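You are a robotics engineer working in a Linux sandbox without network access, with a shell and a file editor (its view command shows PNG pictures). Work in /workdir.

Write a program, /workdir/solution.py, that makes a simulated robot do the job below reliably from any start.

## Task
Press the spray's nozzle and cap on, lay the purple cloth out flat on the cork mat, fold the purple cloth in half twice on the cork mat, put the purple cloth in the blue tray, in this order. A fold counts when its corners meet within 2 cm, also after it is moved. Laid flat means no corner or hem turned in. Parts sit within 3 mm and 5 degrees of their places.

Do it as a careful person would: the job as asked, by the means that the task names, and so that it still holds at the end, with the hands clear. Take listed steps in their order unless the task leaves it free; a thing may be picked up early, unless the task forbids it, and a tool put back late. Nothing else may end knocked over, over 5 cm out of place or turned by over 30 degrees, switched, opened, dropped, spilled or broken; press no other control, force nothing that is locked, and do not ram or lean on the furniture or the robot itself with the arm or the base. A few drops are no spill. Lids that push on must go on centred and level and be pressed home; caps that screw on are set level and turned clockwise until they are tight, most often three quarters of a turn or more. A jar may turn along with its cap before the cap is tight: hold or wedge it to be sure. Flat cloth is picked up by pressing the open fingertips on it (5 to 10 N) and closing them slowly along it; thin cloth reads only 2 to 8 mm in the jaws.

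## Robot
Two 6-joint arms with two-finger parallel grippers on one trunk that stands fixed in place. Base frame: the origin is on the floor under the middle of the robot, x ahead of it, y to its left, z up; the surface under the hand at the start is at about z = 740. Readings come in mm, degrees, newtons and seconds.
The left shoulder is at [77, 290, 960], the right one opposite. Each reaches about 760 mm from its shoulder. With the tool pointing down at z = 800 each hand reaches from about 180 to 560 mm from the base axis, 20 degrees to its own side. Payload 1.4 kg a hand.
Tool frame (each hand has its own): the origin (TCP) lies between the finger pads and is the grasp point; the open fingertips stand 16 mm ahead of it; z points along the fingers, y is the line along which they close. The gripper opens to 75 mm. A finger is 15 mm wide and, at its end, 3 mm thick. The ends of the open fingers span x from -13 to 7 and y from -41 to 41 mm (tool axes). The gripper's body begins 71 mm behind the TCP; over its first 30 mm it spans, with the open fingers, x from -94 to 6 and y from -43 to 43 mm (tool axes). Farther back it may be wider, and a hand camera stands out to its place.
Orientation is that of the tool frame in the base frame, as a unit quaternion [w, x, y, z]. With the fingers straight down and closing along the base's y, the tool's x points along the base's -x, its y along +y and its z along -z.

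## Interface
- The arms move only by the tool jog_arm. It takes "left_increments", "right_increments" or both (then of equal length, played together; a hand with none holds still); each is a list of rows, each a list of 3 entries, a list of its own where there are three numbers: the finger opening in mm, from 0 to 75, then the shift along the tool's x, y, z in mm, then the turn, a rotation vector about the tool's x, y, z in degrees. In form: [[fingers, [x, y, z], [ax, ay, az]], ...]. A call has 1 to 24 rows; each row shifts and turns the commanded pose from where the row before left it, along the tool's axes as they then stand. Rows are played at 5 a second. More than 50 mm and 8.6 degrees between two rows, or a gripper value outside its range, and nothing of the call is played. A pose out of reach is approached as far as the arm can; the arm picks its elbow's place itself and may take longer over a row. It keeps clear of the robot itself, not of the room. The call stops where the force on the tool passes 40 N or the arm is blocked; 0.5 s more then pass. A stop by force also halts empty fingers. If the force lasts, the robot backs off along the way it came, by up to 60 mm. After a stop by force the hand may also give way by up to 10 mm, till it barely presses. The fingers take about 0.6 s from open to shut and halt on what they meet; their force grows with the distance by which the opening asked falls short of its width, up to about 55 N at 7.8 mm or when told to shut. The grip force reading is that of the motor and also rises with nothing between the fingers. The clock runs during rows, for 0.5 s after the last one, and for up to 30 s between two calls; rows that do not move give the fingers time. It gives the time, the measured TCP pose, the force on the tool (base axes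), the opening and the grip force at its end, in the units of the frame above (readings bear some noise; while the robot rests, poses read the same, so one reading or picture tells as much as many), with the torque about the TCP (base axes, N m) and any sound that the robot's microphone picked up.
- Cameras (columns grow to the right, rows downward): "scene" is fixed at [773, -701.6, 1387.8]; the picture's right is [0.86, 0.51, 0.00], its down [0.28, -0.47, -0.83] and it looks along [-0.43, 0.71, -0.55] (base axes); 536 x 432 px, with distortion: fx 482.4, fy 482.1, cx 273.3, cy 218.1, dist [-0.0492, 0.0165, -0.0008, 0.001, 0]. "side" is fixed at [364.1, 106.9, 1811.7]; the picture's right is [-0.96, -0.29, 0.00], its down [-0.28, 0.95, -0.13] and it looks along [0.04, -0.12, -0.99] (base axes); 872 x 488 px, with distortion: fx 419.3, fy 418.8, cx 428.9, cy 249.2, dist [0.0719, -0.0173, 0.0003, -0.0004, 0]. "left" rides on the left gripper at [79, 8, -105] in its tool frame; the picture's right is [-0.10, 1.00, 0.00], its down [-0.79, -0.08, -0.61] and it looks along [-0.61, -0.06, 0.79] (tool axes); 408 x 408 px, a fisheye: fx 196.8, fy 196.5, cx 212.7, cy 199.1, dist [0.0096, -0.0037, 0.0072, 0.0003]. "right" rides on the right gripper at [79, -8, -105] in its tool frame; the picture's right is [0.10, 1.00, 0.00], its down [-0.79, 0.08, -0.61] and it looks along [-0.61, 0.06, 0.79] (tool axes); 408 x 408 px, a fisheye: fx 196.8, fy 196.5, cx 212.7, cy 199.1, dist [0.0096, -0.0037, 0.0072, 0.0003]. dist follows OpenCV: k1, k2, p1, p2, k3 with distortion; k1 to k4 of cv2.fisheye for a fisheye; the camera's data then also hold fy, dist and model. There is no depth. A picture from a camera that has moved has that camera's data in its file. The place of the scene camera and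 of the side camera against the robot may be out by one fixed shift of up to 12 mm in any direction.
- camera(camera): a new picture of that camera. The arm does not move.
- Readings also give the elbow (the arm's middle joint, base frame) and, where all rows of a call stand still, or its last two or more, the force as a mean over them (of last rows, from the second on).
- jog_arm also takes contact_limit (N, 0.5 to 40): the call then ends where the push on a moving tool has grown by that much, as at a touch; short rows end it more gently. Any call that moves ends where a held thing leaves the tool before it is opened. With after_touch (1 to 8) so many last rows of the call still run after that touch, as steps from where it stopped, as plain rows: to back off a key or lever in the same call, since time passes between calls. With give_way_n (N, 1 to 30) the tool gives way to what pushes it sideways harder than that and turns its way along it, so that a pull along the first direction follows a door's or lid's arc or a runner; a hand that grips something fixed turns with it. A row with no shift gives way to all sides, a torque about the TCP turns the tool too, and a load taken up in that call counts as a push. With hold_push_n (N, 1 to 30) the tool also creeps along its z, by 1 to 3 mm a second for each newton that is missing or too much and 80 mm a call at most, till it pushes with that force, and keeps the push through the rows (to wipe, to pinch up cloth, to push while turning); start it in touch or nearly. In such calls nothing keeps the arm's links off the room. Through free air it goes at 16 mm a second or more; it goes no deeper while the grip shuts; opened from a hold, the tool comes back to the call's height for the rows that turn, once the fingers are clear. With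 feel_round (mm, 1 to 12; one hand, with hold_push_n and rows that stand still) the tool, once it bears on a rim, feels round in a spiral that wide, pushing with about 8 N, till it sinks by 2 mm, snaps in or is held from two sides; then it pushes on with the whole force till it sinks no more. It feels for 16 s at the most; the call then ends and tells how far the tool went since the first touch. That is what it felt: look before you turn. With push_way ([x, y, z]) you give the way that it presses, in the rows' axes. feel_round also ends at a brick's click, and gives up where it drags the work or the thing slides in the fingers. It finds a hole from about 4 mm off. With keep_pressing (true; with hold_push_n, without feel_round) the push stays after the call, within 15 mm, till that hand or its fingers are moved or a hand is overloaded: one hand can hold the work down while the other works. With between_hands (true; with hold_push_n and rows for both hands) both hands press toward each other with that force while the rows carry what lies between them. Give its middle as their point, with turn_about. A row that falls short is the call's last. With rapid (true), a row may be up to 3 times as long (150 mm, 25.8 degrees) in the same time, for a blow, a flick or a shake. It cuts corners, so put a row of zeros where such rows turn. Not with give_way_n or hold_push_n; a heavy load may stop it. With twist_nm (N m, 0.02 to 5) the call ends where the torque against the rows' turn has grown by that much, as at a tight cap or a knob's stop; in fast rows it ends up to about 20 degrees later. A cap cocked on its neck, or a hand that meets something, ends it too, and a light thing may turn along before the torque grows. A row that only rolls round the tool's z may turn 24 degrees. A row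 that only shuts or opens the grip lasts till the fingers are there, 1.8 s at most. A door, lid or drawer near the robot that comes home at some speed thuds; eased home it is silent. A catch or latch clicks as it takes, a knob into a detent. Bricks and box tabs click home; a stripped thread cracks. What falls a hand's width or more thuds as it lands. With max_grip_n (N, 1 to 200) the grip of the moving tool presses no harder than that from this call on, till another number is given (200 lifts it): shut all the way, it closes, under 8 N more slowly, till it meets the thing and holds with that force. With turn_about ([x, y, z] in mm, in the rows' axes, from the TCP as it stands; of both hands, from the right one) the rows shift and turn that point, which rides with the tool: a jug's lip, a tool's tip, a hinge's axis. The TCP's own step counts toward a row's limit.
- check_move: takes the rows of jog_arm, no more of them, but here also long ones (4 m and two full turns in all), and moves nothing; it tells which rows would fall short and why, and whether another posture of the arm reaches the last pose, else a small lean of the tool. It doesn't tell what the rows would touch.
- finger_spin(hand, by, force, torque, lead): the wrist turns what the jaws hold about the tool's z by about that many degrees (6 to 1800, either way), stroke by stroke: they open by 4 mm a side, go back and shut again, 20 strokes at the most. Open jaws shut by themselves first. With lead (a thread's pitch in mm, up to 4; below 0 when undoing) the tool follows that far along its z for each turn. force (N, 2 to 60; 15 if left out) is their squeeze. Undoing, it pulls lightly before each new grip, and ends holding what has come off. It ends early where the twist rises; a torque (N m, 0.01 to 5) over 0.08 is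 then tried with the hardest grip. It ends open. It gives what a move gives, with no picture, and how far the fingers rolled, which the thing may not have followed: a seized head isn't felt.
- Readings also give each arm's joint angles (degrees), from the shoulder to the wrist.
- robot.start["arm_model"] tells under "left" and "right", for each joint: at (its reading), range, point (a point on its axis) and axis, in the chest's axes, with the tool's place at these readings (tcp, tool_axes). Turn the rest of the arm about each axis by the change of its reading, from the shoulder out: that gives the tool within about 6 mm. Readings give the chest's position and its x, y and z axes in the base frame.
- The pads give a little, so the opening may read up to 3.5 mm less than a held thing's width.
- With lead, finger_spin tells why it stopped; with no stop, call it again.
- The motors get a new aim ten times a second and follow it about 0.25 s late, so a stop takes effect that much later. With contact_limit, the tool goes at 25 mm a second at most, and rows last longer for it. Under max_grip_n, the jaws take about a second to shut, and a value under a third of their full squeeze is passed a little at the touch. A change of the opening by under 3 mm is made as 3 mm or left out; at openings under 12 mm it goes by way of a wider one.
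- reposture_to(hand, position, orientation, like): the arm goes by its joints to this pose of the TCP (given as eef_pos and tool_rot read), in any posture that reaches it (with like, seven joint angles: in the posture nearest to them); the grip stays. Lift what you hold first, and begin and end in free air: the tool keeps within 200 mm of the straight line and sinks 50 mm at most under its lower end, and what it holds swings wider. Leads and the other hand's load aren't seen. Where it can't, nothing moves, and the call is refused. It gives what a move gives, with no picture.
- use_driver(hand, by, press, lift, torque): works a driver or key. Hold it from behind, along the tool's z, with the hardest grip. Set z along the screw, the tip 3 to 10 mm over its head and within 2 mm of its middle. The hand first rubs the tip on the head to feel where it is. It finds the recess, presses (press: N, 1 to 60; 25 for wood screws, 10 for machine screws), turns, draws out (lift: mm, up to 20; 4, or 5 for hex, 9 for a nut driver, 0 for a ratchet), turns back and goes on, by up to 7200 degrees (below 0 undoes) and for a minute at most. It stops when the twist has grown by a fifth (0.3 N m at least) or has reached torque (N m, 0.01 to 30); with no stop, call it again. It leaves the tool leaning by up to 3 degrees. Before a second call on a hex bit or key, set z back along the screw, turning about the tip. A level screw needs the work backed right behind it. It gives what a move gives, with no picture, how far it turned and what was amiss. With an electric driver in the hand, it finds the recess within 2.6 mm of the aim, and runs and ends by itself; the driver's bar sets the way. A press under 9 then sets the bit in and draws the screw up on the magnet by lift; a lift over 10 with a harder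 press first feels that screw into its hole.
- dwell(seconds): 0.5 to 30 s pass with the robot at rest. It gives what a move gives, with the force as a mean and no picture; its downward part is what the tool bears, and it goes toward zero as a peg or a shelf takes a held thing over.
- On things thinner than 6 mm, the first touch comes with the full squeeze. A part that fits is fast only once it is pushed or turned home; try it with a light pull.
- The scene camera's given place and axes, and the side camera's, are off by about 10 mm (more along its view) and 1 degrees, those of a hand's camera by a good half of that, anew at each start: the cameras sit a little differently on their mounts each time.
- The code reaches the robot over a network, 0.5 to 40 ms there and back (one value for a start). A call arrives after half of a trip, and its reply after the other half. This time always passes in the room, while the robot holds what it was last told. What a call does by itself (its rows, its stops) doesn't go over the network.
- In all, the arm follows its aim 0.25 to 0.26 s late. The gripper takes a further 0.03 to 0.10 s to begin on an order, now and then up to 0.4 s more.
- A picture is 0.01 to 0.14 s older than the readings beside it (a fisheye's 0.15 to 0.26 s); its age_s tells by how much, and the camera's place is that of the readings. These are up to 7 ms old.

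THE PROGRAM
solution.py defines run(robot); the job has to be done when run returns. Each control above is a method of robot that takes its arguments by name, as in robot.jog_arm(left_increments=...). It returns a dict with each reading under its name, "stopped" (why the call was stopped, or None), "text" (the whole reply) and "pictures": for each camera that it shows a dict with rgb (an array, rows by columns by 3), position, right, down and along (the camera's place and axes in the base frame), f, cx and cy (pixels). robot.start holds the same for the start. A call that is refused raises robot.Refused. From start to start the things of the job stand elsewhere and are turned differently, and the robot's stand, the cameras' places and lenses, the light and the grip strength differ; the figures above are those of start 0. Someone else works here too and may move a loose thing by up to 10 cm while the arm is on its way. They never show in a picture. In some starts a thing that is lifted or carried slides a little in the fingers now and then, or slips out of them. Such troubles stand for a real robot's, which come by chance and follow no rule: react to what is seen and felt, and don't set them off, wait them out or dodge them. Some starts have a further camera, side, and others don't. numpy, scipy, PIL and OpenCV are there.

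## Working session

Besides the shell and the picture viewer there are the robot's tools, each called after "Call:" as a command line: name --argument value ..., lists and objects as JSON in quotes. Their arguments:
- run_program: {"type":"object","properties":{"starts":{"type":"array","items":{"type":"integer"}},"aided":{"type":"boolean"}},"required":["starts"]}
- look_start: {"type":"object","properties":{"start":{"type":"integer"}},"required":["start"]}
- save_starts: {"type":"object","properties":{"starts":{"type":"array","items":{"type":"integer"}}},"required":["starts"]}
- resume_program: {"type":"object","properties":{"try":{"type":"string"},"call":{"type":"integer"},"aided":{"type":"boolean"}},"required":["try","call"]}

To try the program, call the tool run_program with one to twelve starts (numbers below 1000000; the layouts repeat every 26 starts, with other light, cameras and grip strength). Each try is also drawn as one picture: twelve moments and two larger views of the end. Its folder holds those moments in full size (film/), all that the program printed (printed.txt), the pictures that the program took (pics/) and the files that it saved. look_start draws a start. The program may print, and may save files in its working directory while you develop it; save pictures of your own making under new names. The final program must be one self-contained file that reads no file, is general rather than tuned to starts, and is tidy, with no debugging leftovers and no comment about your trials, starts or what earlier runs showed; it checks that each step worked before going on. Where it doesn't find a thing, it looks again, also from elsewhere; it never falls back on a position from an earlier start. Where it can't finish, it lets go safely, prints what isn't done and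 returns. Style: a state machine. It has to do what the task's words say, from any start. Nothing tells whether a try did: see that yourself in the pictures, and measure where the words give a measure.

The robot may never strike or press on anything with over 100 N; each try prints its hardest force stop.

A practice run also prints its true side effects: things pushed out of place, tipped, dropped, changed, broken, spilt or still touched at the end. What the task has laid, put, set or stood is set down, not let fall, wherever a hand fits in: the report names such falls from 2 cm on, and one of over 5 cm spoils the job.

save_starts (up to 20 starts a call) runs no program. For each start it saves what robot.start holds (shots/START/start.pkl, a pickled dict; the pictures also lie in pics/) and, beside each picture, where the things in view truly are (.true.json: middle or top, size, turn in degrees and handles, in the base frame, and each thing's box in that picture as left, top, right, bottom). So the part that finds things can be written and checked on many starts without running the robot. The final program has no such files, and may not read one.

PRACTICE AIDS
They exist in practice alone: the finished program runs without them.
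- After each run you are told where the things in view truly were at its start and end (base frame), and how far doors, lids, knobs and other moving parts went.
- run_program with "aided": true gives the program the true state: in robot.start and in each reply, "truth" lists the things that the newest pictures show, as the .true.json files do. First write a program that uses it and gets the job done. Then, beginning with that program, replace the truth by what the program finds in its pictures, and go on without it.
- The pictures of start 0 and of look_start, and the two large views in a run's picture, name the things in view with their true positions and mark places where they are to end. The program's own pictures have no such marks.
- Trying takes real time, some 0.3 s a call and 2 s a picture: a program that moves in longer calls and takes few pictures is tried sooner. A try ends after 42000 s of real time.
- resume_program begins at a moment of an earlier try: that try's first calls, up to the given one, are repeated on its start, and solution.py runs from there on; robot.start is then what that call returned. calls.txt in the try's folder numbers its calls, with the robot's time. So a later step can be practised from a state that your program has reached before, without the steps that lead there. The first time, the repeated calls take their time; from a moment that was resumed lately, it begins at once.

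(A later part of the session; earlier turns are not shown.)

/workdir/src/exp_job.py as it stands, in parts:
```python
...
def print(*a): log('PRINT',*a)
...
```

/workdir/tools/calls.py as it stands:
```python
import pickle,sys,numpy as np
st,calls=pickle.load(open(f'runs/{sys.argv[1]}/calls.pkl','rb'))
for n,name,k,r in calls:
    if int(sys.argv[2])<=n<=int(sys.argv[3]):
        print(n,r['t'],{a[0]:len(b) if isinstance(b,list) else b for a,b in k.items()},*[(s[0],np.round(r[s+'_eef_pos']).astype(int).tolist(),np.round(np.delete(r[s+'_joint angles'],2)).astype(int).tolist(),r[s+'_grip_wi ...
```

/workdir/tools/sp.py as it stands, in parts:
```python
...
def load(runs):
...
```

View /workdir/view/a.png

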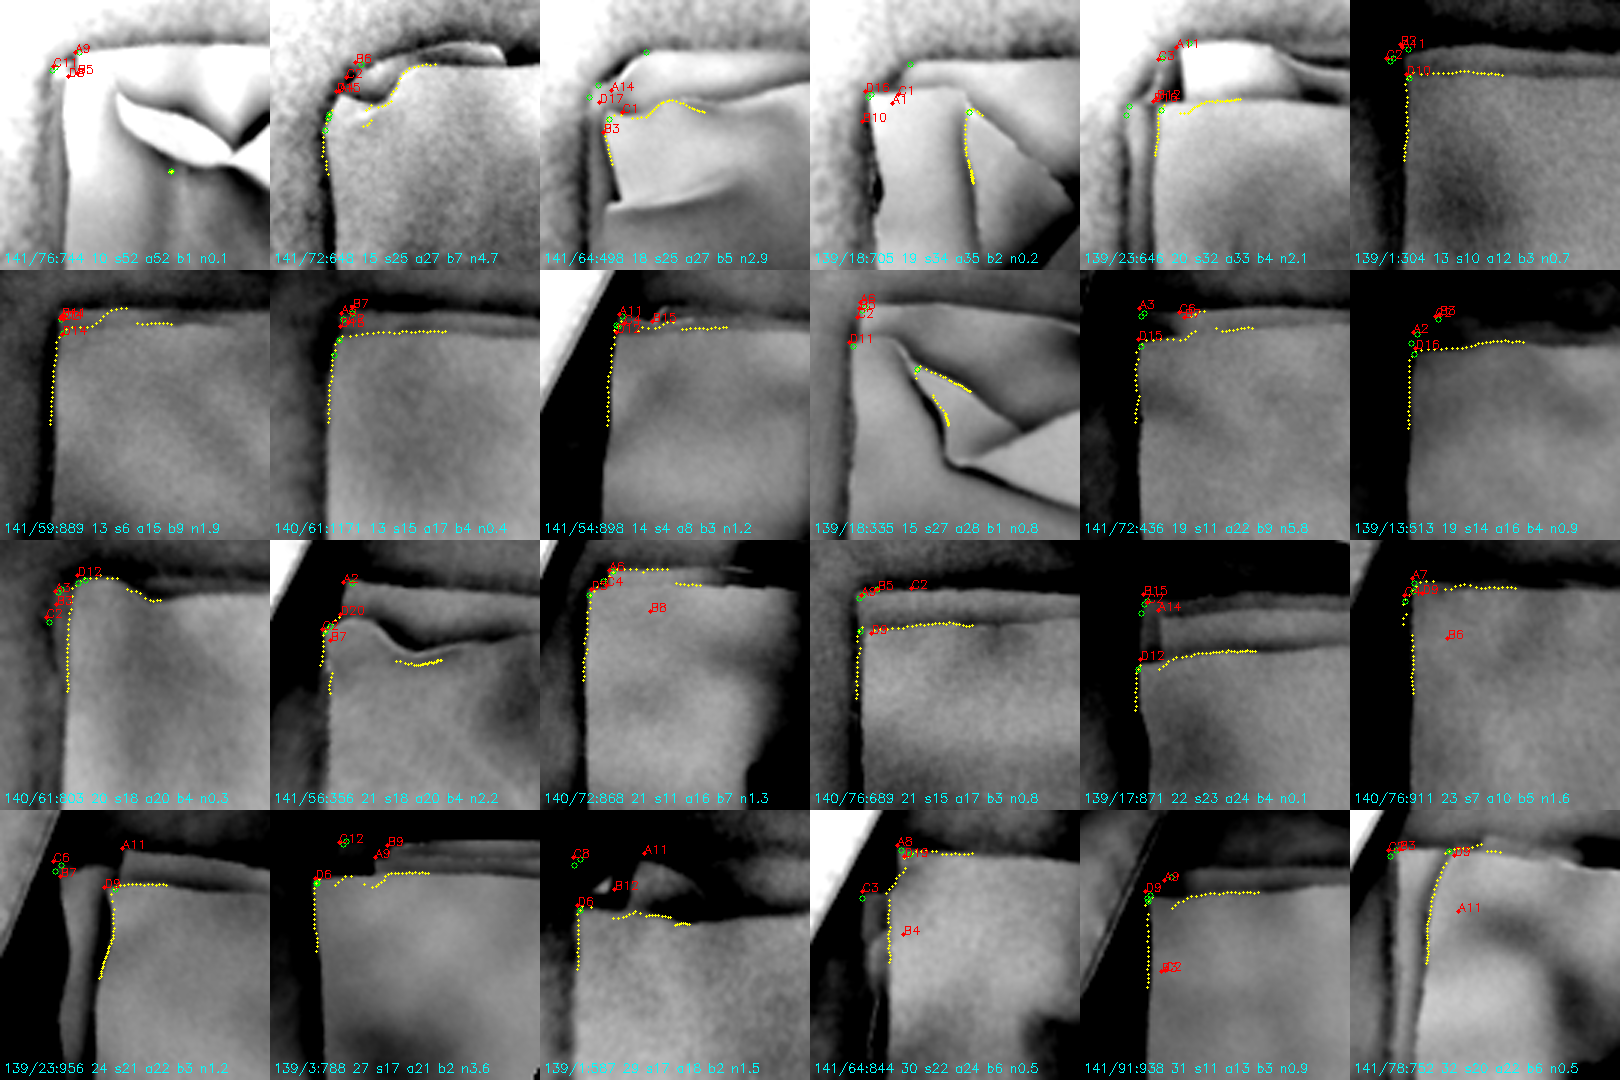

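```bash
cd /workdir; grep -n -m1 -B8 -A2 "FAILED the fingers did not get the cloth" runs/141_start56/dev.txt | cut -c1-200; python3 tools/calls.py 141_start56 604 612 | cut -c1-150; python3 - <<'E'
import glob,pickle,collections
for d in sorted(glob.glob('/workdir/runs/14[01]_*')):
    st,calls=pickle.load(open(d+'/calls.pkl','rb')); out=[]
    for s in('left','right'):
        c=collections.Counter(c[3][s+'_grip_width'] for c in calls if s+'_increments' in c[2] and c[2][s+'_increments'][-1][0]<1.3 and c[3][s+'_grip_width']<1.15)
        out.append(sorted(c.items()))
    print(d[14:],*out)
E
```

```text
254-[590]    MISS2 fold2 max 26 first ['[3,13,0]', '[1,3,-1]'] second ['[-4,13,-6]', '[-2,23,-5]']
255-[593]    closeup fold2 -125 88 160
256-[593]    APART [15,17]
257-[594]     PILE measured top 22 DAB-C [4,-13,6] [1,-26,6] [-1,-3,1] C [532,-163,744] max 26
258-[594] STATE stow_cloth 899.2
259-[599]    tray [191.5 333.6] [219.8 220.2] 1.13
260-[603]    hover left (46, 12) 0.0
261-[607]     before w39.7 (46, 12, 0)  turn 3 DAB-C [3,-13,6] [0,-26,6] [-1,-3,1] max 26
262:[610] FAILED the fingers did not get the cloth
263-[610] STATE recover 925.9
264-[611] STATE check_second 927.8
604 910.5 {'l': 4} ('l', [377, -47, 789], [46, 56, 65, 62, 102, 90], 39.7, [0, 1, 0])  
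605 911.5 {'l': 2} ('l', [378, -48, 787], [47, 56, 64, 61, 102, 90], 39.7, [-2, 2, 0])  
606 912.4 {'l': 2} ('l', [379, -50, 788], [46, 56, 64, 62, 102, 90], 39.7, [-2, 1, 0])  
608 916.4 {'l': 17, 'h': 8.0, 'p': 3, 'm': 200.0} ('l', [390, -61, 762], [46, 65, 53, 65, 101, 90], 0.0, [-3, 3, 9])  
609 924.0 {'l': 4} ('l', [390, -61, 765], [46, 65, 52, 66, 102, 90], 39.8, [0, 1, 0])  
610 925.9 {'l': 6} ('l', [394, -65, 823], [46, 62, 45, 75, 101, 90], 39.8, [0, -1, 0])  
611 927.8 {'l': 7} ('l', [387, -56, 908], [46, 56, 37, 88, 101, 90], 39.8, [2, -2, 0])  
612 930.6 {'l': 11, 'r': 11} ('l', [408, 87, 1000], [32, 22, 73, 65, 92, 6], 74.8, [2, -2, 0]) ('r', [403, -225, 1004], [13, 12, 86, 66, 88, -11], 75.
140_start54 [(0.3, 1), (1.0, 8)] [(0.0, 5)]
140_start56 [(0.0, 5), (1.1, 1)] [(0.0, 5)]
140_start59 [(0.0, 8)] [(0.0, 2)]
140_start60 [(0.0, 1), (0.4, 1), (0.7, 1)] [(0.0, 8), (0.7, 2)]
140_start61 [] []
140_start63 [] [(0.0, 6)]
140_start64 [(0.0, 2)] [(0.0, 13)]
140_start66 [(0.0, 6)] [(0.0, 5)]
140_start71 [] []
140_start72 [(0.0, 4)] [(0.0, 16)]
140_start74 [(0.0, 2), (0.6, 2)] [(0.0, 3), (0.6, 2), (1.0, 16)]
140_start76 [(0.0, 3), (0.4, 1)] [(0.0, 1)]
141_start54 [(0.0, 4), (1.0, 4)] [(0.0, 7), (1.0, 13)]
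141_start56 [(0.0, 9), (1.0, 11), (1.1, 4)] []
141_start59 [(0.0, 5)] []
141_start60 [(0.0, 6)] [(0.0, 2), (0.7, 2)]
141_start63 [(0.9, 1)] [(0.0, 2), (0.6, 2)]
141_start64 [] [(0.0, 1)]
141_start67 [(0.0, 5)] [(0.0, 7), (0.2, 2), (0.7, 1), (1.0, 5), (1.1, 10)]
141_start70 [(0.0, 1)] [(0.5, 1), (0.6, 3)]
141_start72 [(0.0, 1)] [(0.3, 2)]
141_start76 [(0.0, 2)] [(0.0, 7)]
141_start78 [(0.0, 7), (1.0, 3)] [(0.0, 5)]
141_start91 [(0.0, 2)] [(0.0, 2), (0.7, 1)]
```

```bash
cd /workdir && wc -l src/*.py && cat src/job.py
```

```text
   191 src/arm.py
    42 src/arm0.py
   188 src/arm_ctx20.py
   223 src/calib.py
   330 src/cloth.py
   289 src/cloth_ctx15.py
   325 src/cloth_ctx20.py
   130 src/clothsee.py
   100 src/dev.py
    14 src/dev0.py
    87 src/exp_base.py
   136 src/exp_classic.py
    66 src/exp_corner.py
    27 src/exp_damage.py
    43 src/exp_diag.py
    31 src/exp_diag2.py
    87 src/exp_diag3.py
    11 src/exp_edge.py
    42 src/exp_fold.py
   104 src/exp_fold2.py
   138 src/exp_fold3.py
    31 src/exp_fold4.py
    15 src/exp_fold5.py
    42 src/exp_job.py
    57 src/exp_lift2.py
     7 src/exp_low.py
    25 src/exp_mirror.py
    47 src/exp_mount.py
   124 src/exp_old2.py
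    27 src/exp_prim.py
    43 src/exp_rake.py
    26 src/exp_rel.py
    38 src/exp_scoop.py
     7 src/exp_spray.py
    35 src/exp_sq.py
    65 src/exp_tow.py
    16 src/exp_two.py
    21 src/exp_watch.py
   286 src/fold.py
   176 src/fold_crease.py
   228 src/fold_ctx10.py
   305 src/fold_ctx15.py
   301 src/fold_ctx16.py
   286 src/fold_ctx18.py
   297 src/fold_ctx19.py
   281 src/fold_ctx20.py
   309 src/fold_ctx21.py
   294 src/fold_ctx22.py
   282 src/fold_ctx25.py
   283 src/fold_ctx26.py
   176 src/fold_old.py
   208 src/fold_slay.py
   242 src/fold_twohand.py
   360 src/job.py
   301 src/job_crease.py
   302 src/job_ctx10.py
   320 src/job_ctx15.py
   327 src/job_ctx16.py
   324 src/job_ctx18.py
   326 src/job_ctx19.py
   327 src/job_ctx20.py
   328 src/job_ctx21.py
   327 src/job_ctx22.py
   326 src/job_ctx25.py
   352 src/job_ctx26.py
   302 src/job_old.py
   302 src/job_slay.py
   140 src/kin.py
    27 src/main.py
   183 src/parts.py
   101 src/pile.py
   184 src/plan.py
   162 src/plan_ctx20.py
   142 src/slay.py
   262 src/spray.py
   262 src/spray_ctx20.py
    70 src/view.py
 13241 total


# ---------------------------------------------------------------- the job

class Job:
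    """The state machine. Each state does one step, checks it and returns the next state."""

    # Places over the mat's middle (x, y outward, z) and postures (yaw, tilt, lean) from which a hand sees the mat.
    SIGHTS = [(-80, 250, 250, -20, 0, 0), (-20, 150, 200, -60, 15, 0), (40, 130, 185, 20, 25, 10), (-60, 110, 130, -90, -15, 10),
              (-60, 120, 230, 40, -10, -15), (60, 200, 220, -30, 35, 0), (-110, 170, 185, -30, 10, -20)]
    # Places (x, y from the mat's middle) and postures (yaw, tilt) from which the right hand sees the spray's parts.
    LOOKOUTS = [(-150, -230, -15, 0), (-40, -330, 35, 20), (0, -150, -45, 20), (60, -200, -10, 35), (-100, -100, 0, 10),
                (-100, -380, 60, -5), (-140, -140, -70, -15)]

    def __init__(self, robot):
        self.rig = Rig(robot)
        self.left, self.right = self.rig.arms
        self.loose = [Nozzle, Cap]
        self.bottle = self.part = self.seen = self.hold = self.goal = self.pile = self.bearing = None
        self.apart, self.pressed = np.inf, False
        self.held_last, self.areas = [], []
        self.visits, self.failed, self.recheck = {}, [], self.locate_tray

    def count(self, name, most):
        """Count one more go at something, and give up if there have been too many."""
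        self.visits[name] = self.visits.get(name, 0) + 1
        if self.visits[name] > most:
            raise GiveUp(f"{name} did not work in {most} goes")
        return self.visits[name]

    def calibrate(self):
        """Find the mat, and fit both arms' models and the fixed cameras to it."""
        rig = self.rig
        self.count("finding the mat", 3)
        rig.mat = Mat.find([View(rig.picture(name)) for name in rig.fixed])
        if rig.mat is None:
            raise Failed("the mat is not to be seen")
        middle = vec(np.clip(rig.mat.centre[0], 420.0, 470.0), *rig.mat.centre[1:])
        glide(rig, {arm: home(arm) for arm in rig.arms}, {arm: [OPEN] for arm in rig.arms})
        for arm in rig.arms:
            side = arm.kin.sign
            for x, y, z, yaw, tilt, lean in self.SIGHTS:
                pose = middle + vec(x, side * y, z), tool_axes(side * yaw, tilt, side * lean)
                if arm.margin(*pose) > 2.0:
                    glide(rig, {arm: pose})
                    arm.look()
            glide(rig, {arm: home(arm)})
            if len(arm.model.poses) < 4:
                raise Failed(f"the {arm.side} hand's camera does not show the mat")
        return self.find_parts

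    def find_parts(self):
        """Look over the bench for the bottle and the loose parts."""
        rig, arm, kind = self.rig, self.right, self.loose[0]
        self.count(f"putting the {kind.name} on", 16)
        views = [rig.look("scene")]
        views = views if rig.fixed["scene"] is not None else []
        wanted = [each for each in (Cap, Bottle, Nozzle) if each in self.loose + [Bottle] and not isinstance(arm.held, each)]
        rig.posts = {}
        for x, y, yaw, tilt in self.LOOKOUTS:
            pose = vec(max(min(rig.mat.centre[0], 500.0) + x, 290.0), rig.mat.centre[1] + y, 985.0), tool_axes(yaw, tilt)
            if strain(arm, *pose) < 1000.0:
                glide(rig, {arm: pose}, None if arm.held else {arm: [OPEN]})
                views.append(arm.look())
            if len(views) > 3:
                found = {}
                for each in wanted:
                    found[each] = each.find(views, rig.mat, [part for part in found.values() if part])
                if all(found.values()):
                    break
        st('found', 'bottle', 'nozzle', 'cap')
        rig.posts = {part.name: part.post for part in found.values() if part}
        if found[Bottle] is None:
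            raise Failed("the bottle is not to be seen standing on the bench")
        self.bottle, self.part = found[Bottle], found.get(kind)
        self.bottle.orient(views)
        return self.push_part if arm.held else self.inspect_part if self.part else self.check_part

    def inspect_part(self):
        """See from close by how the part rests. If neither end of a lying part shows, one will once it is stood up."""
        arm, part, views = self.right, self.part, []
        out = outward(arm, part.centre)
        for turn in (-35.0, 35.0, None, 90.0, -90.0):
            turn = wrap(2.0 * (heading(self.part.axis) - out)) / 2.0 if turn is None else turn
            views.append(peek(arm, part.centre, out + turn))
            if len(views) > 1:
                self.part = type(part).rested(views, self.rig.mat, part.centre, (3.5, 1.5, 0.5, 0.2))
                log('   inspect', self.part.centre, self.part.axis, [round(self.part.agreement(view), 2) for view in views])
                st('seen', part.name)
                if max(self.part.agreement(view) for view in views[-2:]) < 0.6:
                    raise Failed(f"the {part.name} is not where it was seen")
                if self.part.orient(views):
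                    break
        self.rig.posts[part.name] = self.part.post
        return self.take_part if self.part.axis[2] < -0.7 else self.turn_part

    def turn_part(self):
        self.count(f"standing the {self.part.name} up", 16)
        self.part = turn_over(self.right, self.part)
        return self.inspect_part

    def take_part(self):
        """Pick the standing part up with a tilt of the hand that also suits the push."""
        arm, part = self.right, self.part
        picks = grasp_poses(arm, part, FINE)[1] + 0.1 * np.abs(wrap(FINE_YAWS - outward(arm, part.centre)))
        puts = pressing_costs(arm, self.bottle, part.seat + part.hold, FINE)
        costs = picks + puts.reshape(-1, 72).min(1).repeat(72) + np.abs(FINE_TILTS - 10.0)
        log('   take', yt(FINE[costs.argmin()]), costs.min(), picks[costs.argmin()])
        awkward = costs.min() > puts.min() + 100.0 or FINE_TILTS[costs.argmin()] > max(FINE_TILTS[puts.argmin()], 10.0) + 6.0
        if awkward and norm(part.centre - free_spot(self.rig, part)) > 80.0:
            self.count(f"fetching the {part.name}", 8)
            grasp(arm, part, FINE[(picks + np.abs(FINE_TILTS - 10.0)).argmin()])
            self.part = type(part)(put_aside(arm) + UP * part.height)
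            return self.inspect_part
        grasp(arm, part, FINE[costs.argmin()])
        return self.push_part

    def push_part(self):
        if not push_on(self.right, self.bottle):
            put_aside(self.right)
            raise Failed("the part did not go on the bottle")
        let_go(self.right)
        return self.check_part

    def check_part(self):
        """Measure how high the part sits on the bottle."""
        arm, bottle, kind = self.right, self.bottle, self.loose[0]
        views = [peek(arm, bottle.foot + UP * 80.0, outward(arm, bottle.centre) + turn) for turn in (55.0, -55.0)]
        bottle.fit(views, (3.0, 1.0, 0.3, 0.1))
        self.rig.posts["bottle"] = bottle.post
        seat = bottle.foot + UP * (kind.seat + kind.length / 2)
        part = kind(seat + UP * 8.0, -UP).fit(views, (3.5, 1.0, 0.3, 0.1), [UP])
        proud = part.centre[2] - seat[2]
        log('RESULT', kind.name, part.centre - seat, [round(each.agreement(view), 2) for view in views for each in (part, bottle)])
        st('end', kind.name, 'bottle')
        if max(part.agreement(view) for view in views) < 0.45:
            raise Failed(f"the {kind.name} is not on the bottle")
        if proud > 1.8 and self.count(f"pressing the {kind.name} home", 99) <= 3:
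            press_home(arm, bottle, kind)
            return self.check_part
        if proud > 3.0:
            raise GiveUp(f"the {kind.name} sits {proud:.0f} mm too high")
        self.loose.pop(0)
        return self.find_parts if self.loose else self.locate_tray

    def locate_tray(self):
        self.count("finding the tray", 4)
        self.rig.tray = find_tray(self.rig)
        return self.look_at_cloth

    def shun_bottle(self, margin):
        place, radius, top = self.bottle.post
        self.rig.posts = {"bottle": (place, radius + margin, top + margin / 2.0 - Cap.length),
                          "cap": (place, Cap.radius + margin, top + margin / 2.0)}

    def on_mat(self, points, margin=18.0):
        return (np.abs(self.rig.mat.local(points)) < MAT_HALF + margin).all()

    def near_holds(self, quad):
        return {arm: Hold.on(quad, along(0.0), along(-90.0 * arm.kin.sign), PAR['depth1']) for arm in self.rig.arms}

    def look_at_cloth(self):
        """Tell from the cloth's outline whether it lies flat on the mat, or else how to open it further."""
        if self.rig.reply["t"] > PAR['patience'] + 700.0:
            raise GiveUp("the time is used up")
        self.recheck = self.look_at_cloth
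        self.shun_bottle(22.0)
        seen = self.seen = survey(self.rig)
        quad = Quad(seen)
        show(seen, quad, 'look')
        leeway = min(sum(area > 0.9 for area in self.areas), 4)
        straight = quad.sides.min() > SIDE - 20.0 - leeway and max(quad.gaps.max(), quad.wobble) < 15.5 + 1.5 * leeway
        if straight and seen.area > 0.928 - 0.002 * leeway and self.on_mat(quad.corners, 6.0) and rake_postures(self.near_holds(quad))[2] < 1000.0:
            self.held_last, self.areas = [], []
            return self.fold_first
        self.areas.append(seen.area)
        stuck = len(self.areas) > 10 or len(self.areas) > 4 and max(self.areas[-4:]) < min(max(self.areas[:-4]) + 0.03, 0.88)
        away = np.abs(self.rig.mat.local(seen.centre)).max() > 170.0
        return self.fetch_cloth if stuck or away else self.spread_cloth

    def fetch_cloth(self):
        """Bring the cloth to the mat with one hand, which also shakes its folds out."""
        self.held_last, self.areas = [], []
        fetch(self.rig, self.seen, sorted(self.seen.corners, key=lambda corner: norm(corner.point - self.rig.mat.centre) + corner.angle))
        return self.look_at_cloth

    def spread_cloth(self):
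        """Spread the cloth from two corners. While it stays doubled, pinch farther in, which takes the upper layer alone."""
        doubled = len(self.areas) > 1 and self.areas[-1] < min(self.areas[-2] + 0.05, 0.72)
        draw('spread')
        if doubled:
            return self.spread_from(self.seen.corners, 46.0, 44.0)
        return self.spread_from(self.seen.corners, *((20.0, 36.0) if self.seen.area > 0.66 else (26.0, 44.0)), self.seen.area > PAR['rakefrom'])

    def spread_from(self, corners, depth, opening, by_edges=False):
        rig = self.rig
        across = sum(area > 0.8 for area in self.areas) in (3, 6)
        grips = choose_grips(rig, self.seen, corners, self.held_last, depth, by_edges, across)
        if grips is None:
            return self.fetch_cloth
        unlike, tips, postures, holds = grips
        mark(tips, unlike, holds)
        self.held_last = list(tips.values())
        if holds:
            self.held_last = spread_by_edges(rig, self.seen, holds)
        else:
            self.held_last = spread_by_pinches(rig, self.seen, tips, postures, opening)
        return self.look_at_cloth

    def fold_first(self):
        """Fold the near edge onto the far one, and leave the strip at the near side of the mat."""
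        rig, quad = self.rig, Quad(self.seen)
        before(); draw('fold1')
        self.shun_bottle(8.0)
        holds = self.near_holds(quad)
        take(rig, self.seen, holds)
        goals = {arm: Hold.on(quad, along(180.0), hold.side, hold.depth) for arm, hold in holds.items()}
        fold_away(rig, holds, goals, max(quad.corners[:, 0].max() - strip_edge(rig), 0.0))
        log('   GOALS', [np.r_[g.corner[:2], g.way[:2], g.side[:2]].round(2).tolist() for g in goals.values()])
        return self.check_first

    def check_first(self):
        """Where one half juts out beyond the other, the outline is wider or longer than half the cloth."""
        self.recheck = self.check_first
        self.seen = survey(self.rig)
        quad = Quad(self.seen)
        show(self.seen, quad, 'fold1')
        short, long = np.sort(quad.sides).reshape(2, 2)
        if not (self.on_mat(quad.corners) and 141.0 < short[0] and short[1] < PAR["short"] and SIDE - 17.0 < long[0] and long[1] < SIDE + PAR['long']):
            return self.start_over("the first fold's corners do not meet", self.open_strip)
        for bearing, limit in ((-45.0, PAR['meet1']), (45.0, PAR['meet1'] + 8.0)):
            found = pile_at(self.rig, quad, bearing)
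            log('   APART1', bearing, round(found.spread))
            if found.spread > limit + self.leniency:
                return self.start_over("the first fold's corners do not meet", self.open_strip)
        return self.take_end

    def open_strip(self):
        """Spread the once folded cloth from the corners of its upper half."""
        return self.spread_from([corner for corner in self.seen.corners if corner.point[0] > self.seen.centre[0]], 36.0, 44.0)

    def open_square(self):
        """Shake the twice folded cloth out from the loose corner of its top layer."""
        loose = along(-45.0 if self.on_mat(self.seen.centre) else -110.0)
        fetch(self.rig, self.seen, sorted(self.seen.corners, key=lambda corner: -corner.point @ loose), 42.0)
        return self.look_at_cloth

    def take_end(self):
        """Take the strip's left end by its loose corners."""
        self.count("taking the folded cloth's end", 60)
        draw('fold2')
        self.hold, self.goal = (Hold.on(Quad(self.seen), along(way), along(180.0), depth, PAR['inset2']) for way, depth in ((-90.0, PAR['depth2']), (90.0, 22.0)))
        self.goal.sight(self.seen.views)
        take_pair(self.rig, self.seen, self.hold)
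        return self.fold_second

    def fold_second(self):
        """Fold the strip's left end onto its right one."""
        fold_across(self.rig, self.hold, self.goal)
        self.pressed = False
        log('   GOAL2', [np.r_[g.corner[:2], g.way[:2], g.side[:2]].round(2).tolist() for g in (self.hold, self.goal)])
        return self.check_second

    def measure(self, bearing):
        """Measure how far apart the four corners lie, which point to a bearing."""
        quad = Quad(self.seen)
        self.pile, self.apart = None, np.inf
        if 125.0 < quad.sides.min() and quad.sides.max() < PAR['quarter']:
            self.pile = pile_at(self.rig, quad, bearing)
            self.apart = self.pile.apart
        log('   APART', ints([self.pile.spread, self.apart]) if self.pile else None); pile('measured')

    @property
    def leniency(self):
        """How much is added to the limits for a fold. They begin well inside 2 cm, and widen as the time runs out."""
        return np.interp(self.rig.reply["t"] / PAR['patience'], (0.2, 0.6, 0.9, 1.0), (0.0, 2.5, 7.0, 20.0))

    def good_enough(self):
        return self.apart < PAR['meet'] + self.leniency

    def check_second(self):
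        self.recheck = self.check_second
        self.seen = survey(self.rig)
        show(self.seen, Quad(self.seen), 'fold2')
        self.measure(-45.0)
        if self.on_mat(self.seen.points) and self.good_enough():
            return self.stow_cloth
        if self.pile and self.pile.spread < PAR['nearly'] and not self.pressed:
            return self.press_corners
        return self.start_over("the second fold's corners do not meet", self.open_square)

    def press_corners(self):
        self.pressed = True
        draw('press')
        press_down(self.rig, self.pile)
        return self.check_second

    def stow_cloth(self):
        rig = self.rig
        self.count("putting the cloth in the tray", 20)
        rig.tray = find_tray(rig)
        draw('stow')
        way = take_apex(rig, self.seen, self.left)
        self.recheck = self.look_at_cloth
        self.bearing = tow(rig, self.left, way)
        return self.check_tray

    def check_tray(self):
        """See that the cloth lies inside the tray and is still folded."""
        rig = self.rig
        self.recheck = self.check_tray
        views = list(over_tray(rig, [(30.0, 230.0, 25.0), (20.0, 370.0, -10.0)]))
        seen = outline_in(views, self.seen.plan, Tray.FLOOR + 3.0)
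        if seen is None:
            return self.start_over("the cloth is not in the tray", self.look_at_cloth)
        self.seen = seen
        show(seen, Quad(seen), 'tray'); log('   inside', np.abs(rig.tray.local(seen.points)).max(0), ints(rig.tray.local(Quad(seen).corners)), round(self.bearing))
        self.measure(self.bearing)
        if np.abs(rig.tray.local(seen.points)).max() < Tray.HALF + 8.0 and self.good_enough():
            return self.finish
        return self.start_over("the cloth does not lie folded in the tray", self.open_square)

    def start_over(self, reason, state):
        print(f"{reason}: laying it out again")
        self.held_last, self.areas, self.recheck = [], [], self.look_at_cloth
        return state

    def finish(self):
        glide(self.rig, {arm: home(arm) for arm in self.rig.arms})
        if self.apart < 20.0:
            print("The nozzle and the cap are on, and the cloth lies in the tray, folded twice.")
        else:
            print("Not done: the cloth lies folded in the tray, but its corners were not seen to meet within 2 cm.")

    def recover(self):
        """Get the hands clear after a step that did not work, and start again from what is to be seen."""
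        rig = self.rig
        if rig.mat is None:
            return self.calibrate
        if not self.loose:
            self.put_cloth_down()
        for arm in rig.arms:
            if arm.held is None and arm.width < 30.0:
                arm.fingers(arm.width + 20.0, 3)
            if arm.point[2] < 940.0:
                arm.move(at_height(arm.point, min(arm.point[2] + 100.0, 950.0)), arm.axes, step=15.0)
        if rig.tray and self.failed[-3:] == [self.recheck] * 3:
            self.failed, self.recheck = [], self.look_at_cloth
        return self.find_parts if self.loose else self.recheck

    def put_cloth_down(self):
        """Lay down a cloth that is still held."""
        arms = holding(self.rig)
        if len(arms) == 2:
            self.rig.play({arm: path(arm.aimed, tip_pose(at_height(tip_of(arm.aimed), MAT_Z + 25.0), arm.aimed[1]), 20.0) for arm in arms})
            release(self.rig, arms)
        elif arms:
            other = self.left if arms[0] is self.right else self.right
            glide(self.rig, {other: home(other)}, {other: [OPEN]})
            drape(self.rig, arms[0])
```

```bash
cd /workdir && cat src/cloth.py
```

```text
# ---------------------------------------------------------------- handling the cloth

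SHUT = 1.2


def outline_in(views, plan, z=MAT_Z + 2.0):
    """The outline of the largest patch of cloth that views show, or None."""
    round_brush = cv2.getStructuringElement(cv2.MORPH_ELLIPSE, (9, 9))
    patches = blobs(cv2.morphologyEx(cloth_map(views, plan, z).astype(np.uint8), cv2.MORPH_CLOSE, round_brush), 4000)
    return Outline(patches[0], plan, views) if patches else None


def survey(rig, aside=0.0):
    """The cloth's outline, seen from above by both hands' cameras, which follow it if it lies off the mat's middle."""
    centre = rig.mat.centre
    plan = TopMap(centre - [260.0, 400.0, 0.0], centre + [340.0, 520.0, 0.0])
    for otherwise in (150.0, -70.0, 0.0):
        poses = {arm: (vec(min(centre[0] - 90.0, 410.0), centre[1] + arm.kin.sign * 150.0 + aside, 1010.0),
                       tool_axes(aside / 6.0 - arm.kin.sign * 25.0, 22.0)) for arm in rig.arms}
        glide(rig, poses, {arm: [OPEN] for arm in rig.arms})
        found = outline_in([arm.look() for arm in rig.arms], plan)
        better = otherwise if found is None else np.clip(found.centre[1] - centre[1], -70.0, 150.0)
        if found is not None and abs(better - aside) < 120.0:
            return found
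        aside = better
    raise Failed("the cloth is not to be seen")


def pinch_postures(spots):
    """Postures for the hands at spots, and their cost. A spot is a point for the fingertips and a direction for the jaws."""
    costs = {arm: 0.3 * np.abs(wrap(2.0 * (YAWS + 90.0 - heading(jaws)))) / 2.0 + 0.15 * np.abs(wrap(YAWS - outward(arm, tip)))
             + 0.7 * np.abs(TILTS - 10.0) + np.maximum(TILTS - 30.0, 0.0) + 1000.0 * (arm.rig.tray.beside(tip) < 30.0)
             for arm, (tip, jaws) in spots.items()}
    return best_postures({arm: spot[0] for arm, spot in spots.items()}, dict.fromkeys(spots, POSTURES), costs, (0.0, 70.0))


def hover(rig, seen, tips, postures):
    """Bring the hands over spots of the cloth and check that it still lies as it was seen. Returns the hands' views."""
    goals = {arm: tip_pose(tips[arm] + UP * 115.0, postures[arm]) if arm in tips else home(arm)
             for arm in rig.arms if arm not in holding(rig)}
    glide(rig, goals)
    rig.play({arm: path(arm.aimed, tip_pose(tips[arm] + UP * 70.0, postures[arm])) for arm in tips})
    views = {}
    for arm, tip in tips.items():
        if norm(tip_of(arm.pose) - tip - UP * 70.0) > 25.0:
            raise Failed(f"the {arm.side} hand did not get over the cloth")
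        view = views[arm] = arm.look()
        view.origin, view.axes = arm.model.camera(arm.q)
        near = (norm(seen.plan.xy - tip[:2]) < 70.0) & (ndimage.distance_transform_edt(seen.mask) > 8.0)
        missing = np.mean(seen.plan.of(view, bare(view.image), MAT_Z + 2.0)[near] > 0.5)
        log('   hover', arm.side, yt(postures[arm]), round(float(missing), 2))
        if missing > 0.15:
            raise Failed("the cloth is not where it was seen")
    return views


def slip_row(stopped):
    """The row in which a call ended because cloth slid off a pad, or 0. While the jaws close, that does no harm."""
    match = re.search(r"row (\d+).*left the tool", stopped or "")
    return int(match[1]) if match else 0


def stroke(rig, shifts, openings, push):
    """Hand by hand, press the fingertips down and move the fingers from one opening to another while the hand shifts."""
    for arm, shift in shifts.items():
        shares = np.r_[np.zeros(9), np.linspace(0.0, 1.0, 8), 1.0]
        while len(shares) > 1:
            point, axes = arm.aimed
            poses = [(point + shift * (share - shares[0]), axes) if share > last else None for last, share in zip(shares, shares[1:])]
            stopped = arm.play(poses, np.interp(shares[1:], (0.0, 1.0), openings),
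                               hold_push_n=push, push_way=(arm.axes.T @ -UP).tolist(), max_grip_n=200.0)
            shares = shares[slip_row(stopped) or len(shares):]


def lower(rig, tips, postures, opening, height=12.0, rounds=1):
    """Bring the open fingertips to a height over spots, placed so that they land on them under a push."""
    goals = {arm: tip_pose(tips[arm] - 7.0 * at_height(postures[arm][:, 2], 0.0) + UP * height, postures[arm]) for arm in tips}
    rig.play({arm: path(arm.aimed, goals[arm], 15.0) + [None] for arm in tips}, dict.fromkeys(tips, [opening]))
    for _ in range(rounds):
        settle(rig, goals)


def pinch(rig, tips, postures, opening, shifts=None):
    """Pinch the cloth up at spots. A hand that gets nothing tries once more, pressing harder."""
    lower(rig, tips, postures, opening)
    stroke(rig, shifts or dict.fromkeys(tips, np.zeros(3)), (opening, SHUT), 7.0)
    log('   pinch', [(arm.side[0], (tip_of(arm.pose) - tips[arm]).round(1).tolist(), arm.width, arm.force[2]) for arm in tips])
    for arm in set(tips) - set(holding(rig)):
        rise(rig, [arm], UP * 12.0)
        lower(rig, {arm: at_height(tip_of(arm.pose), MAT_Z)}, postures, opening)
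        stroke(rig, {arm: np.zeros(3)}, (opening, SHUT), 10.0)
        log('   repinch', arm.side, arm.width)
    check_grip(rig, list(tips), opening)


def check_grip(rig, arms, opening):
    if set(holding(rig)) != set(arms):
        release(rig, arms, opening)
        raise Failed("the fingers did not get the cloth")


def settle(rig, goals):
    """Work off what the soft joints have left of a move."""
    fixes = {arm: (arm.aimed[0] + 0.85 * (point - arm.point), from_rotvec(0.7 * to_rotvec(axes @ arm.axes.T)) @ arm.aimed[1])
             for arm, (point, axes) in goals.items()}
    rig.play({arm: [fix, None] for arm, fix in fixes.items()})


def rise(rig, arms, by=UP * 70.0):
    rig.play({arm: path(arm.pose, (arm.point + by, arm.axes), 12.0) for arm in arms})


def release(rig, arms, opening=40.0):
    rig.play(dict.fromkeys(arms, [None] * 4), dict.fromkeys(arms, np.linspace(SHUT, opening, 5)[1:]))
    rise(rig, arms)


def holding(rig):
    return [arm for arm in rig.arms if arm.grip == SHUT and 0.9 < arm.width < 14.0]


def waypoints(stages, step=60.0):
    """Points at most a step apart on the straight ways between stages, without the first."""
    points = []
    for a, b in zip(stages, stages[1:]):
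        count = int(np.ceil(max(np.abs(b - a).max(), 1.0) / step))
        points += [a + (b - a) * k / count for k in range(1, count + 1)]
    return points


def carry(rig, ways, wishes, step=22.0):
    """Lead the cloth along ways, and check that it stays in the hands."""
    poses, cost = plan_carry({arm: arm.aimed for arm in ways}, ways, wishes, step)
    if cost > 1000.0:
        raise Failed("the hands cannot follow the way that the cloth has to go")
    stopped = rig.play(poses)
    if stopped or set(holding(rig)) != set(ways):
        raise Failed(f"the cloth was not carried all the way ({stopped or 'it left the fingers'})")


def work_place(rig):
    """Where the flat cloth's middle is to lie: all on the mat, as handy as may be, and with room between it and the bottle."""
    x, y, _ = rig.posts["bottle"][0]
    beside = min(abs(x - strip_edge(rig) + 14.0), abs(x - rig.mat.centre[0] + 110.0))
    least = y + 128.0 + np.sqrt(max(145.0 ** 2 - beside ** 2, 95.0 ** 2))
    return rig.mat.centre + np.clip(vec(450.0, max(least, 2.0), MAT_Z) - rig.mat.centre, [-16.0, 0.0, 0.0], [16.0, 25.0, 0.0])


def strip_edge(rig):
    """How far ahead the once folded cloth's loose edges are to lie."""
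    return max(rig.mat.centre[0] - 30.0, PAR['edge'])


def drape(rig, arm):
    """Let the cloth hang from one hand and draw it across the mat, so that its lowest corner trails."""
    tip, side = tip_of(arm.aimed), arm.kin.sign
    middle = vec(min(rig.mat.centre[0], 470.0), *rig.mat.centre[1:])
    aside = 290.0 if arm is rig.left else min(rig.posts["bottle"][0][1] + 170.0 - middle[1], -60.0)
    way = waypoints([tip, at_height(tip, max(tip[2], MAT_Z + 120.0)), middle + vec(0.0, aside, 340.0),
                     middle + vec(0.0, side * -50.0, 40.0), middle + vec(0.0, side * -130.0, 16.0)])
    carry(rig, {arm: way}, {arm: [tool_axes(side * -45.0, 15.0)] * len(way)}, 26.0)
    release(rig, [arm])


def fetch(rig, seen, corners, depth=24.0):
    """Take the first of some corners that a hand reaches well, and drape the cloth from it."""
    options = []
    for rank, corner in enumerate(corners):
        tip = corner.point + unit(corner.inward + unit(seen.centre - corner.point)) * depth
        for arm in rig.arms:
            postures, cost = pinch_postures({arm: (tip, np.cross(UP, corner.inward))})
            options.append((cost + 40.0 * rank + 60.0 * (arm is rig.right), arm, tip, postures))
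    cost, arm, tip, postures = min(options, key=lambda option: option[0])
    if cost > 1000.0:
        raise Failed("the cloth is out of reach")
    hover(rig, seen, {arm: tip}, postures)
    pinch(rig, {arm: tip}, postures, 52.0)
    drape(rig, arm)


class Span:
    """Both hands holding the cloth. A stage is the middle between them, their line's turn from the y axis and their distance."""

    def __init__(self, rig):
        self.rig = rig
        self.first = self.stage()
        self.axes = {arm: rot(2, -self.first[3]) @ arm.axes for arm in rig.arms}

    def stage(self):
        left, right = (tip_of(arm.aimed) for arm in self.rig.arms)
        return np.r_[(left + right) / 2.0, wrap(heading(left - right) - 90.0), norm((left - right)[:2])]

    def go(self, stages, step=22.0, lean=0.0):
        """Go through stages, leaning the hands about their line by the end."""
        scale = vec(1.0, 1.0, 1.0, 3.0, 1.0)
        way = [stage / scale for stage in waypoints([stage * scale for stage in [self.stage()] + stages])]
        leans = np.linspace(0.0, lean, len(way) + 1)[1:]
        ways = {arm: [w[:3] + arm.kin.sign * w[4] / 2.0 * along(90.0 + w[3]) for w in way] for arm in self.axes}
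        wishes = {arm: [rot(2, w[3]) @ rot(1, -more) @ axes for w, more in zip(way, leans)] for arm, axes in self.axes.items()}
        carry(self.rig, ways, wishes, step)

    def tension(self):
        left, right = self.rig.arms
        return float((right.force - left.force) @ unit(left.point - right.point)) / 2.0

    def stretch(self, most):
        """Draw the hands apart till the cloth is taut. Returns their distance."""
        stage, slack = self.stage(), None
        for _ in range(20):
            if stage[4] > most:
                break
            step = 4.0 if slack is not None and self.tension() > slack + 1.0 else 8.0
            out = along(90.0 + stage[3]) * step / 2.0
            self.rig.play({arm: [(arm.aimed[0] + arm.kin.sign * out, arm.aimed[1]), None, None] for arm in self.axes}, exact=True)
            if len(holding(self.rig)) < 2:
                raise Failed("the cloth left the fingers")
            stage = self.stage()
            slack = min(self.tension(), 1.5) if slack is None else slack
            if self.tension() > slack + 2.5:
                break
        log('   tension', round(self.tension(), 1), round(norm(tip_of(self.rig.left.pose) - tip_of(self.rig.right.pose))), round(stage[4]))
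        return stage[4] + PAR['ease']


def hem_cost(seen, first, second):
    """How little the outline from one corner to another looks like a whole hem with clean corners."""
    chord = second.point - first.point
    stretch = seen.stretch(first.index, first.index + (second.index - first.index) % len(seen.points))
    bend = np.abs(np.cross(stretch - first.point, unit(chord))[:, 2]).max()
    length = 0.5 * max(SIDE - 6.0 - norm(chord), 0.0) + 1.5 * max(norm(chord) - SIDE - 6.0, 0.0)
    return length + 0.6 * bend + sum(0.3 * max(90.0 - c.angle, 0.0) + 0.6 * max(c.angle - 92.0, 0.0) for c in (first, second))


def grip_spot(corner, depth):
    return corner.point + corner.inward * depth, np.cross(UP, corner.inward)


def edge_holds(rig, ends, turn, toward):
    """Holds at two corners: on the edge between them if the cloth is to be laid toward the robot, else on the edges beside it."""
    holds = {}
    for arm, corner in zip(rig.arms, ends):
        side, other = sorted(corner.sides, key=lambda side: side @ along(turn + 90.0) * arm.kin.sign, reverse=not toward)
        inset = 14.0 + PAR['depth0'] * np.tan(np.radians(np.clip(90.0 - corner.angle, 0.0, 35.0)))
        holds[arm] = Hold(corner.point, unit(other - (other @ side) * side), side, PAR['depth0'], inset, turn)
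    return holds


def choose_grips(rig, seen, corners, last, depth, by_edges, across):
    """The two corners to spread the cloth from, other than those held last: spots, postures and, if edges can be raked, holds.

    With across, a side edge is preferred, so that the cloth hangs the other way than before."""
    pairs = [(hem_cost(seen, a, b) + PAR['again'] * all(any(norm((c.point - p)[:2]) < 65.0 for p in last) for c in (a, b)), a, b)
             for a in corners for b in corners if norm(a.point - b.point) > 150.0]
    options = []
    for unlike, *pair in sorted(pairs, key=lambda pair: pair[0])[:5]:
        for ends in (pair, pair[::-1]):
            turn = wrap(heading(ends[0].point - ends[1].point) - 90.0)
            if abs(turn) > 115.0:
                continue
            toward = (seen.centre - ends[0].point) @ along(turn) > 0.0
            spots = {arm: grip_spot(corner, depth) for arm, corner in zip(rig.arms, ends)}
            ways = [({arm: spot[0] for arm, spot in spots.items()}, *pinch_postures(spots), None)]
            if by_edges:
                holds = edge_holds(rig, ends, turn, toward)
                ways.append((*rake_postures(holds), holds))
            for tips, postures, cost, holds in ways:
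                if cost < 1000.0:
                    pinched = (12.0 + 25.0 * (seen.area > 0.8)) * by_edges + 6.0 * toward
                    options.append((unlike + 0.06 * cost + (0.1 - 0.9 * across) * abs(turn) + pinched * (holds is None), unlike, tips, postures, holds))
    return min(options, key=lambda option: option[0])[1:] if options else None


def spread(rig, seen):
    """Hang the cloth taut between both hands and lay it on the mat, the held edge leading.

    Returns the way along x that it was laid, and whether the jaws could be levelled at the end."""
    def stage(x, z):
        return vec(x, place[1], MAT_Z + z, 0.0, width)

    span, place = Span(rig), work_place(rig)
    first = span.first
    way = -np.sign((seen.centre - first[:3]) @ along(first[3]))
    end = max(place[0] + 112.0, 572.0) if way > 0.0 else min(place[0] - 112.0, 392.0)
    start = np.clip(end - way * 390.0, 240.0, 710.0)
    width = first[4]
    span.go([first + vec(0.0, 0.0, 110.0, 0.0, 0.0), stage(np.clip(first[0], 380.0, 500.0), 320.0)], 30.0)
    width = span.stretch(330.0)
    span.go([stage(start, 308.0)], 30.0)
    spy('hang')
    level = max(abs(end - start) - 275.0, 61.0)
    span.go([stage(start + way * 60.0, 240.0), stage(start + way * level, 240.0)] + [stage(end - way * back, z) for back, z in PAR['prof']])
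    tips = {arm: tip_of(arm.aimed) for arm in rig.arms}
    costs = {arm: angle_between(POSTURES, span.axes[arm]) + angle_between(POSTURES, arm.axes)
             + strain(arm, *tip_pose(tip, halfway(POSTURES, arm.axes)), spare=-5.0) for arm, tip in tips.items()}
    postures, cost = best_postures(tips, dict.fromkeys(tips, POSTURES), costs)
    log('   laid', way, first[3], first[4], width, [(yt(span.axes[a]), ytl(a.axes), yt(postures[a])) for a in tips], round(cost))
    if cost < 1000.0:
        rig.play({arm: path(arm.aimed, tip_pose(tip, postures[arm])) for arm, tip in tips.items()})
    spy('laid')
    return way, cost < 1000.0


def spread_by_edges(rig, seen, holds):
    """Spread the cloth from two raked corners. Returns where they end."""
    take(rig, seen, holds)
    signs = {arm: -np.sign(arm.axes[:, 1] @ hold.way) for arm, hold in holds.items()}
    spread(rig, seen)
    ends = [tip_of(arm.pose) for arm in holds]
    let_fall(rig, {arm: unit(at_height(arm.axes[:, 1], 0.0)) * sign for arm, sign in signs.items()}, *PAR['fall0'])
    return ends


def spread_by_pinches(rig, seen, tips, postures, opening):
    """Spread the cloth from two pinched corners, and smooth the pinches out. Returns where they end."""
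    def gathered(axes, line):
        return 0.5 * opening * abs(axes[:, 1] @ line) * line

    hover(rig, seen, tips, postures)
    line = unit(tips[rig.left] - tips[rig.right])
    pinch(rig, tips, postures, opening, {arm: -arm.kin.sign * gathered(postures[arm], line) - UP for arm in tips})
    way, level = spread(rig, seen)
    if not level:
        release(rig, rig.arms)
        return []
    stroke(rig, {arm: arm.kin.sign * gathered(arm.axes, along(90.0)) + way * gathered(arm.axes, along(0.0)) for arm in tips}, (SHUT, opening), 4.0)
    ends = [tip_of(arm.pose) for arm in tips]
    rise(rig, rig.arms)
    return ends
```

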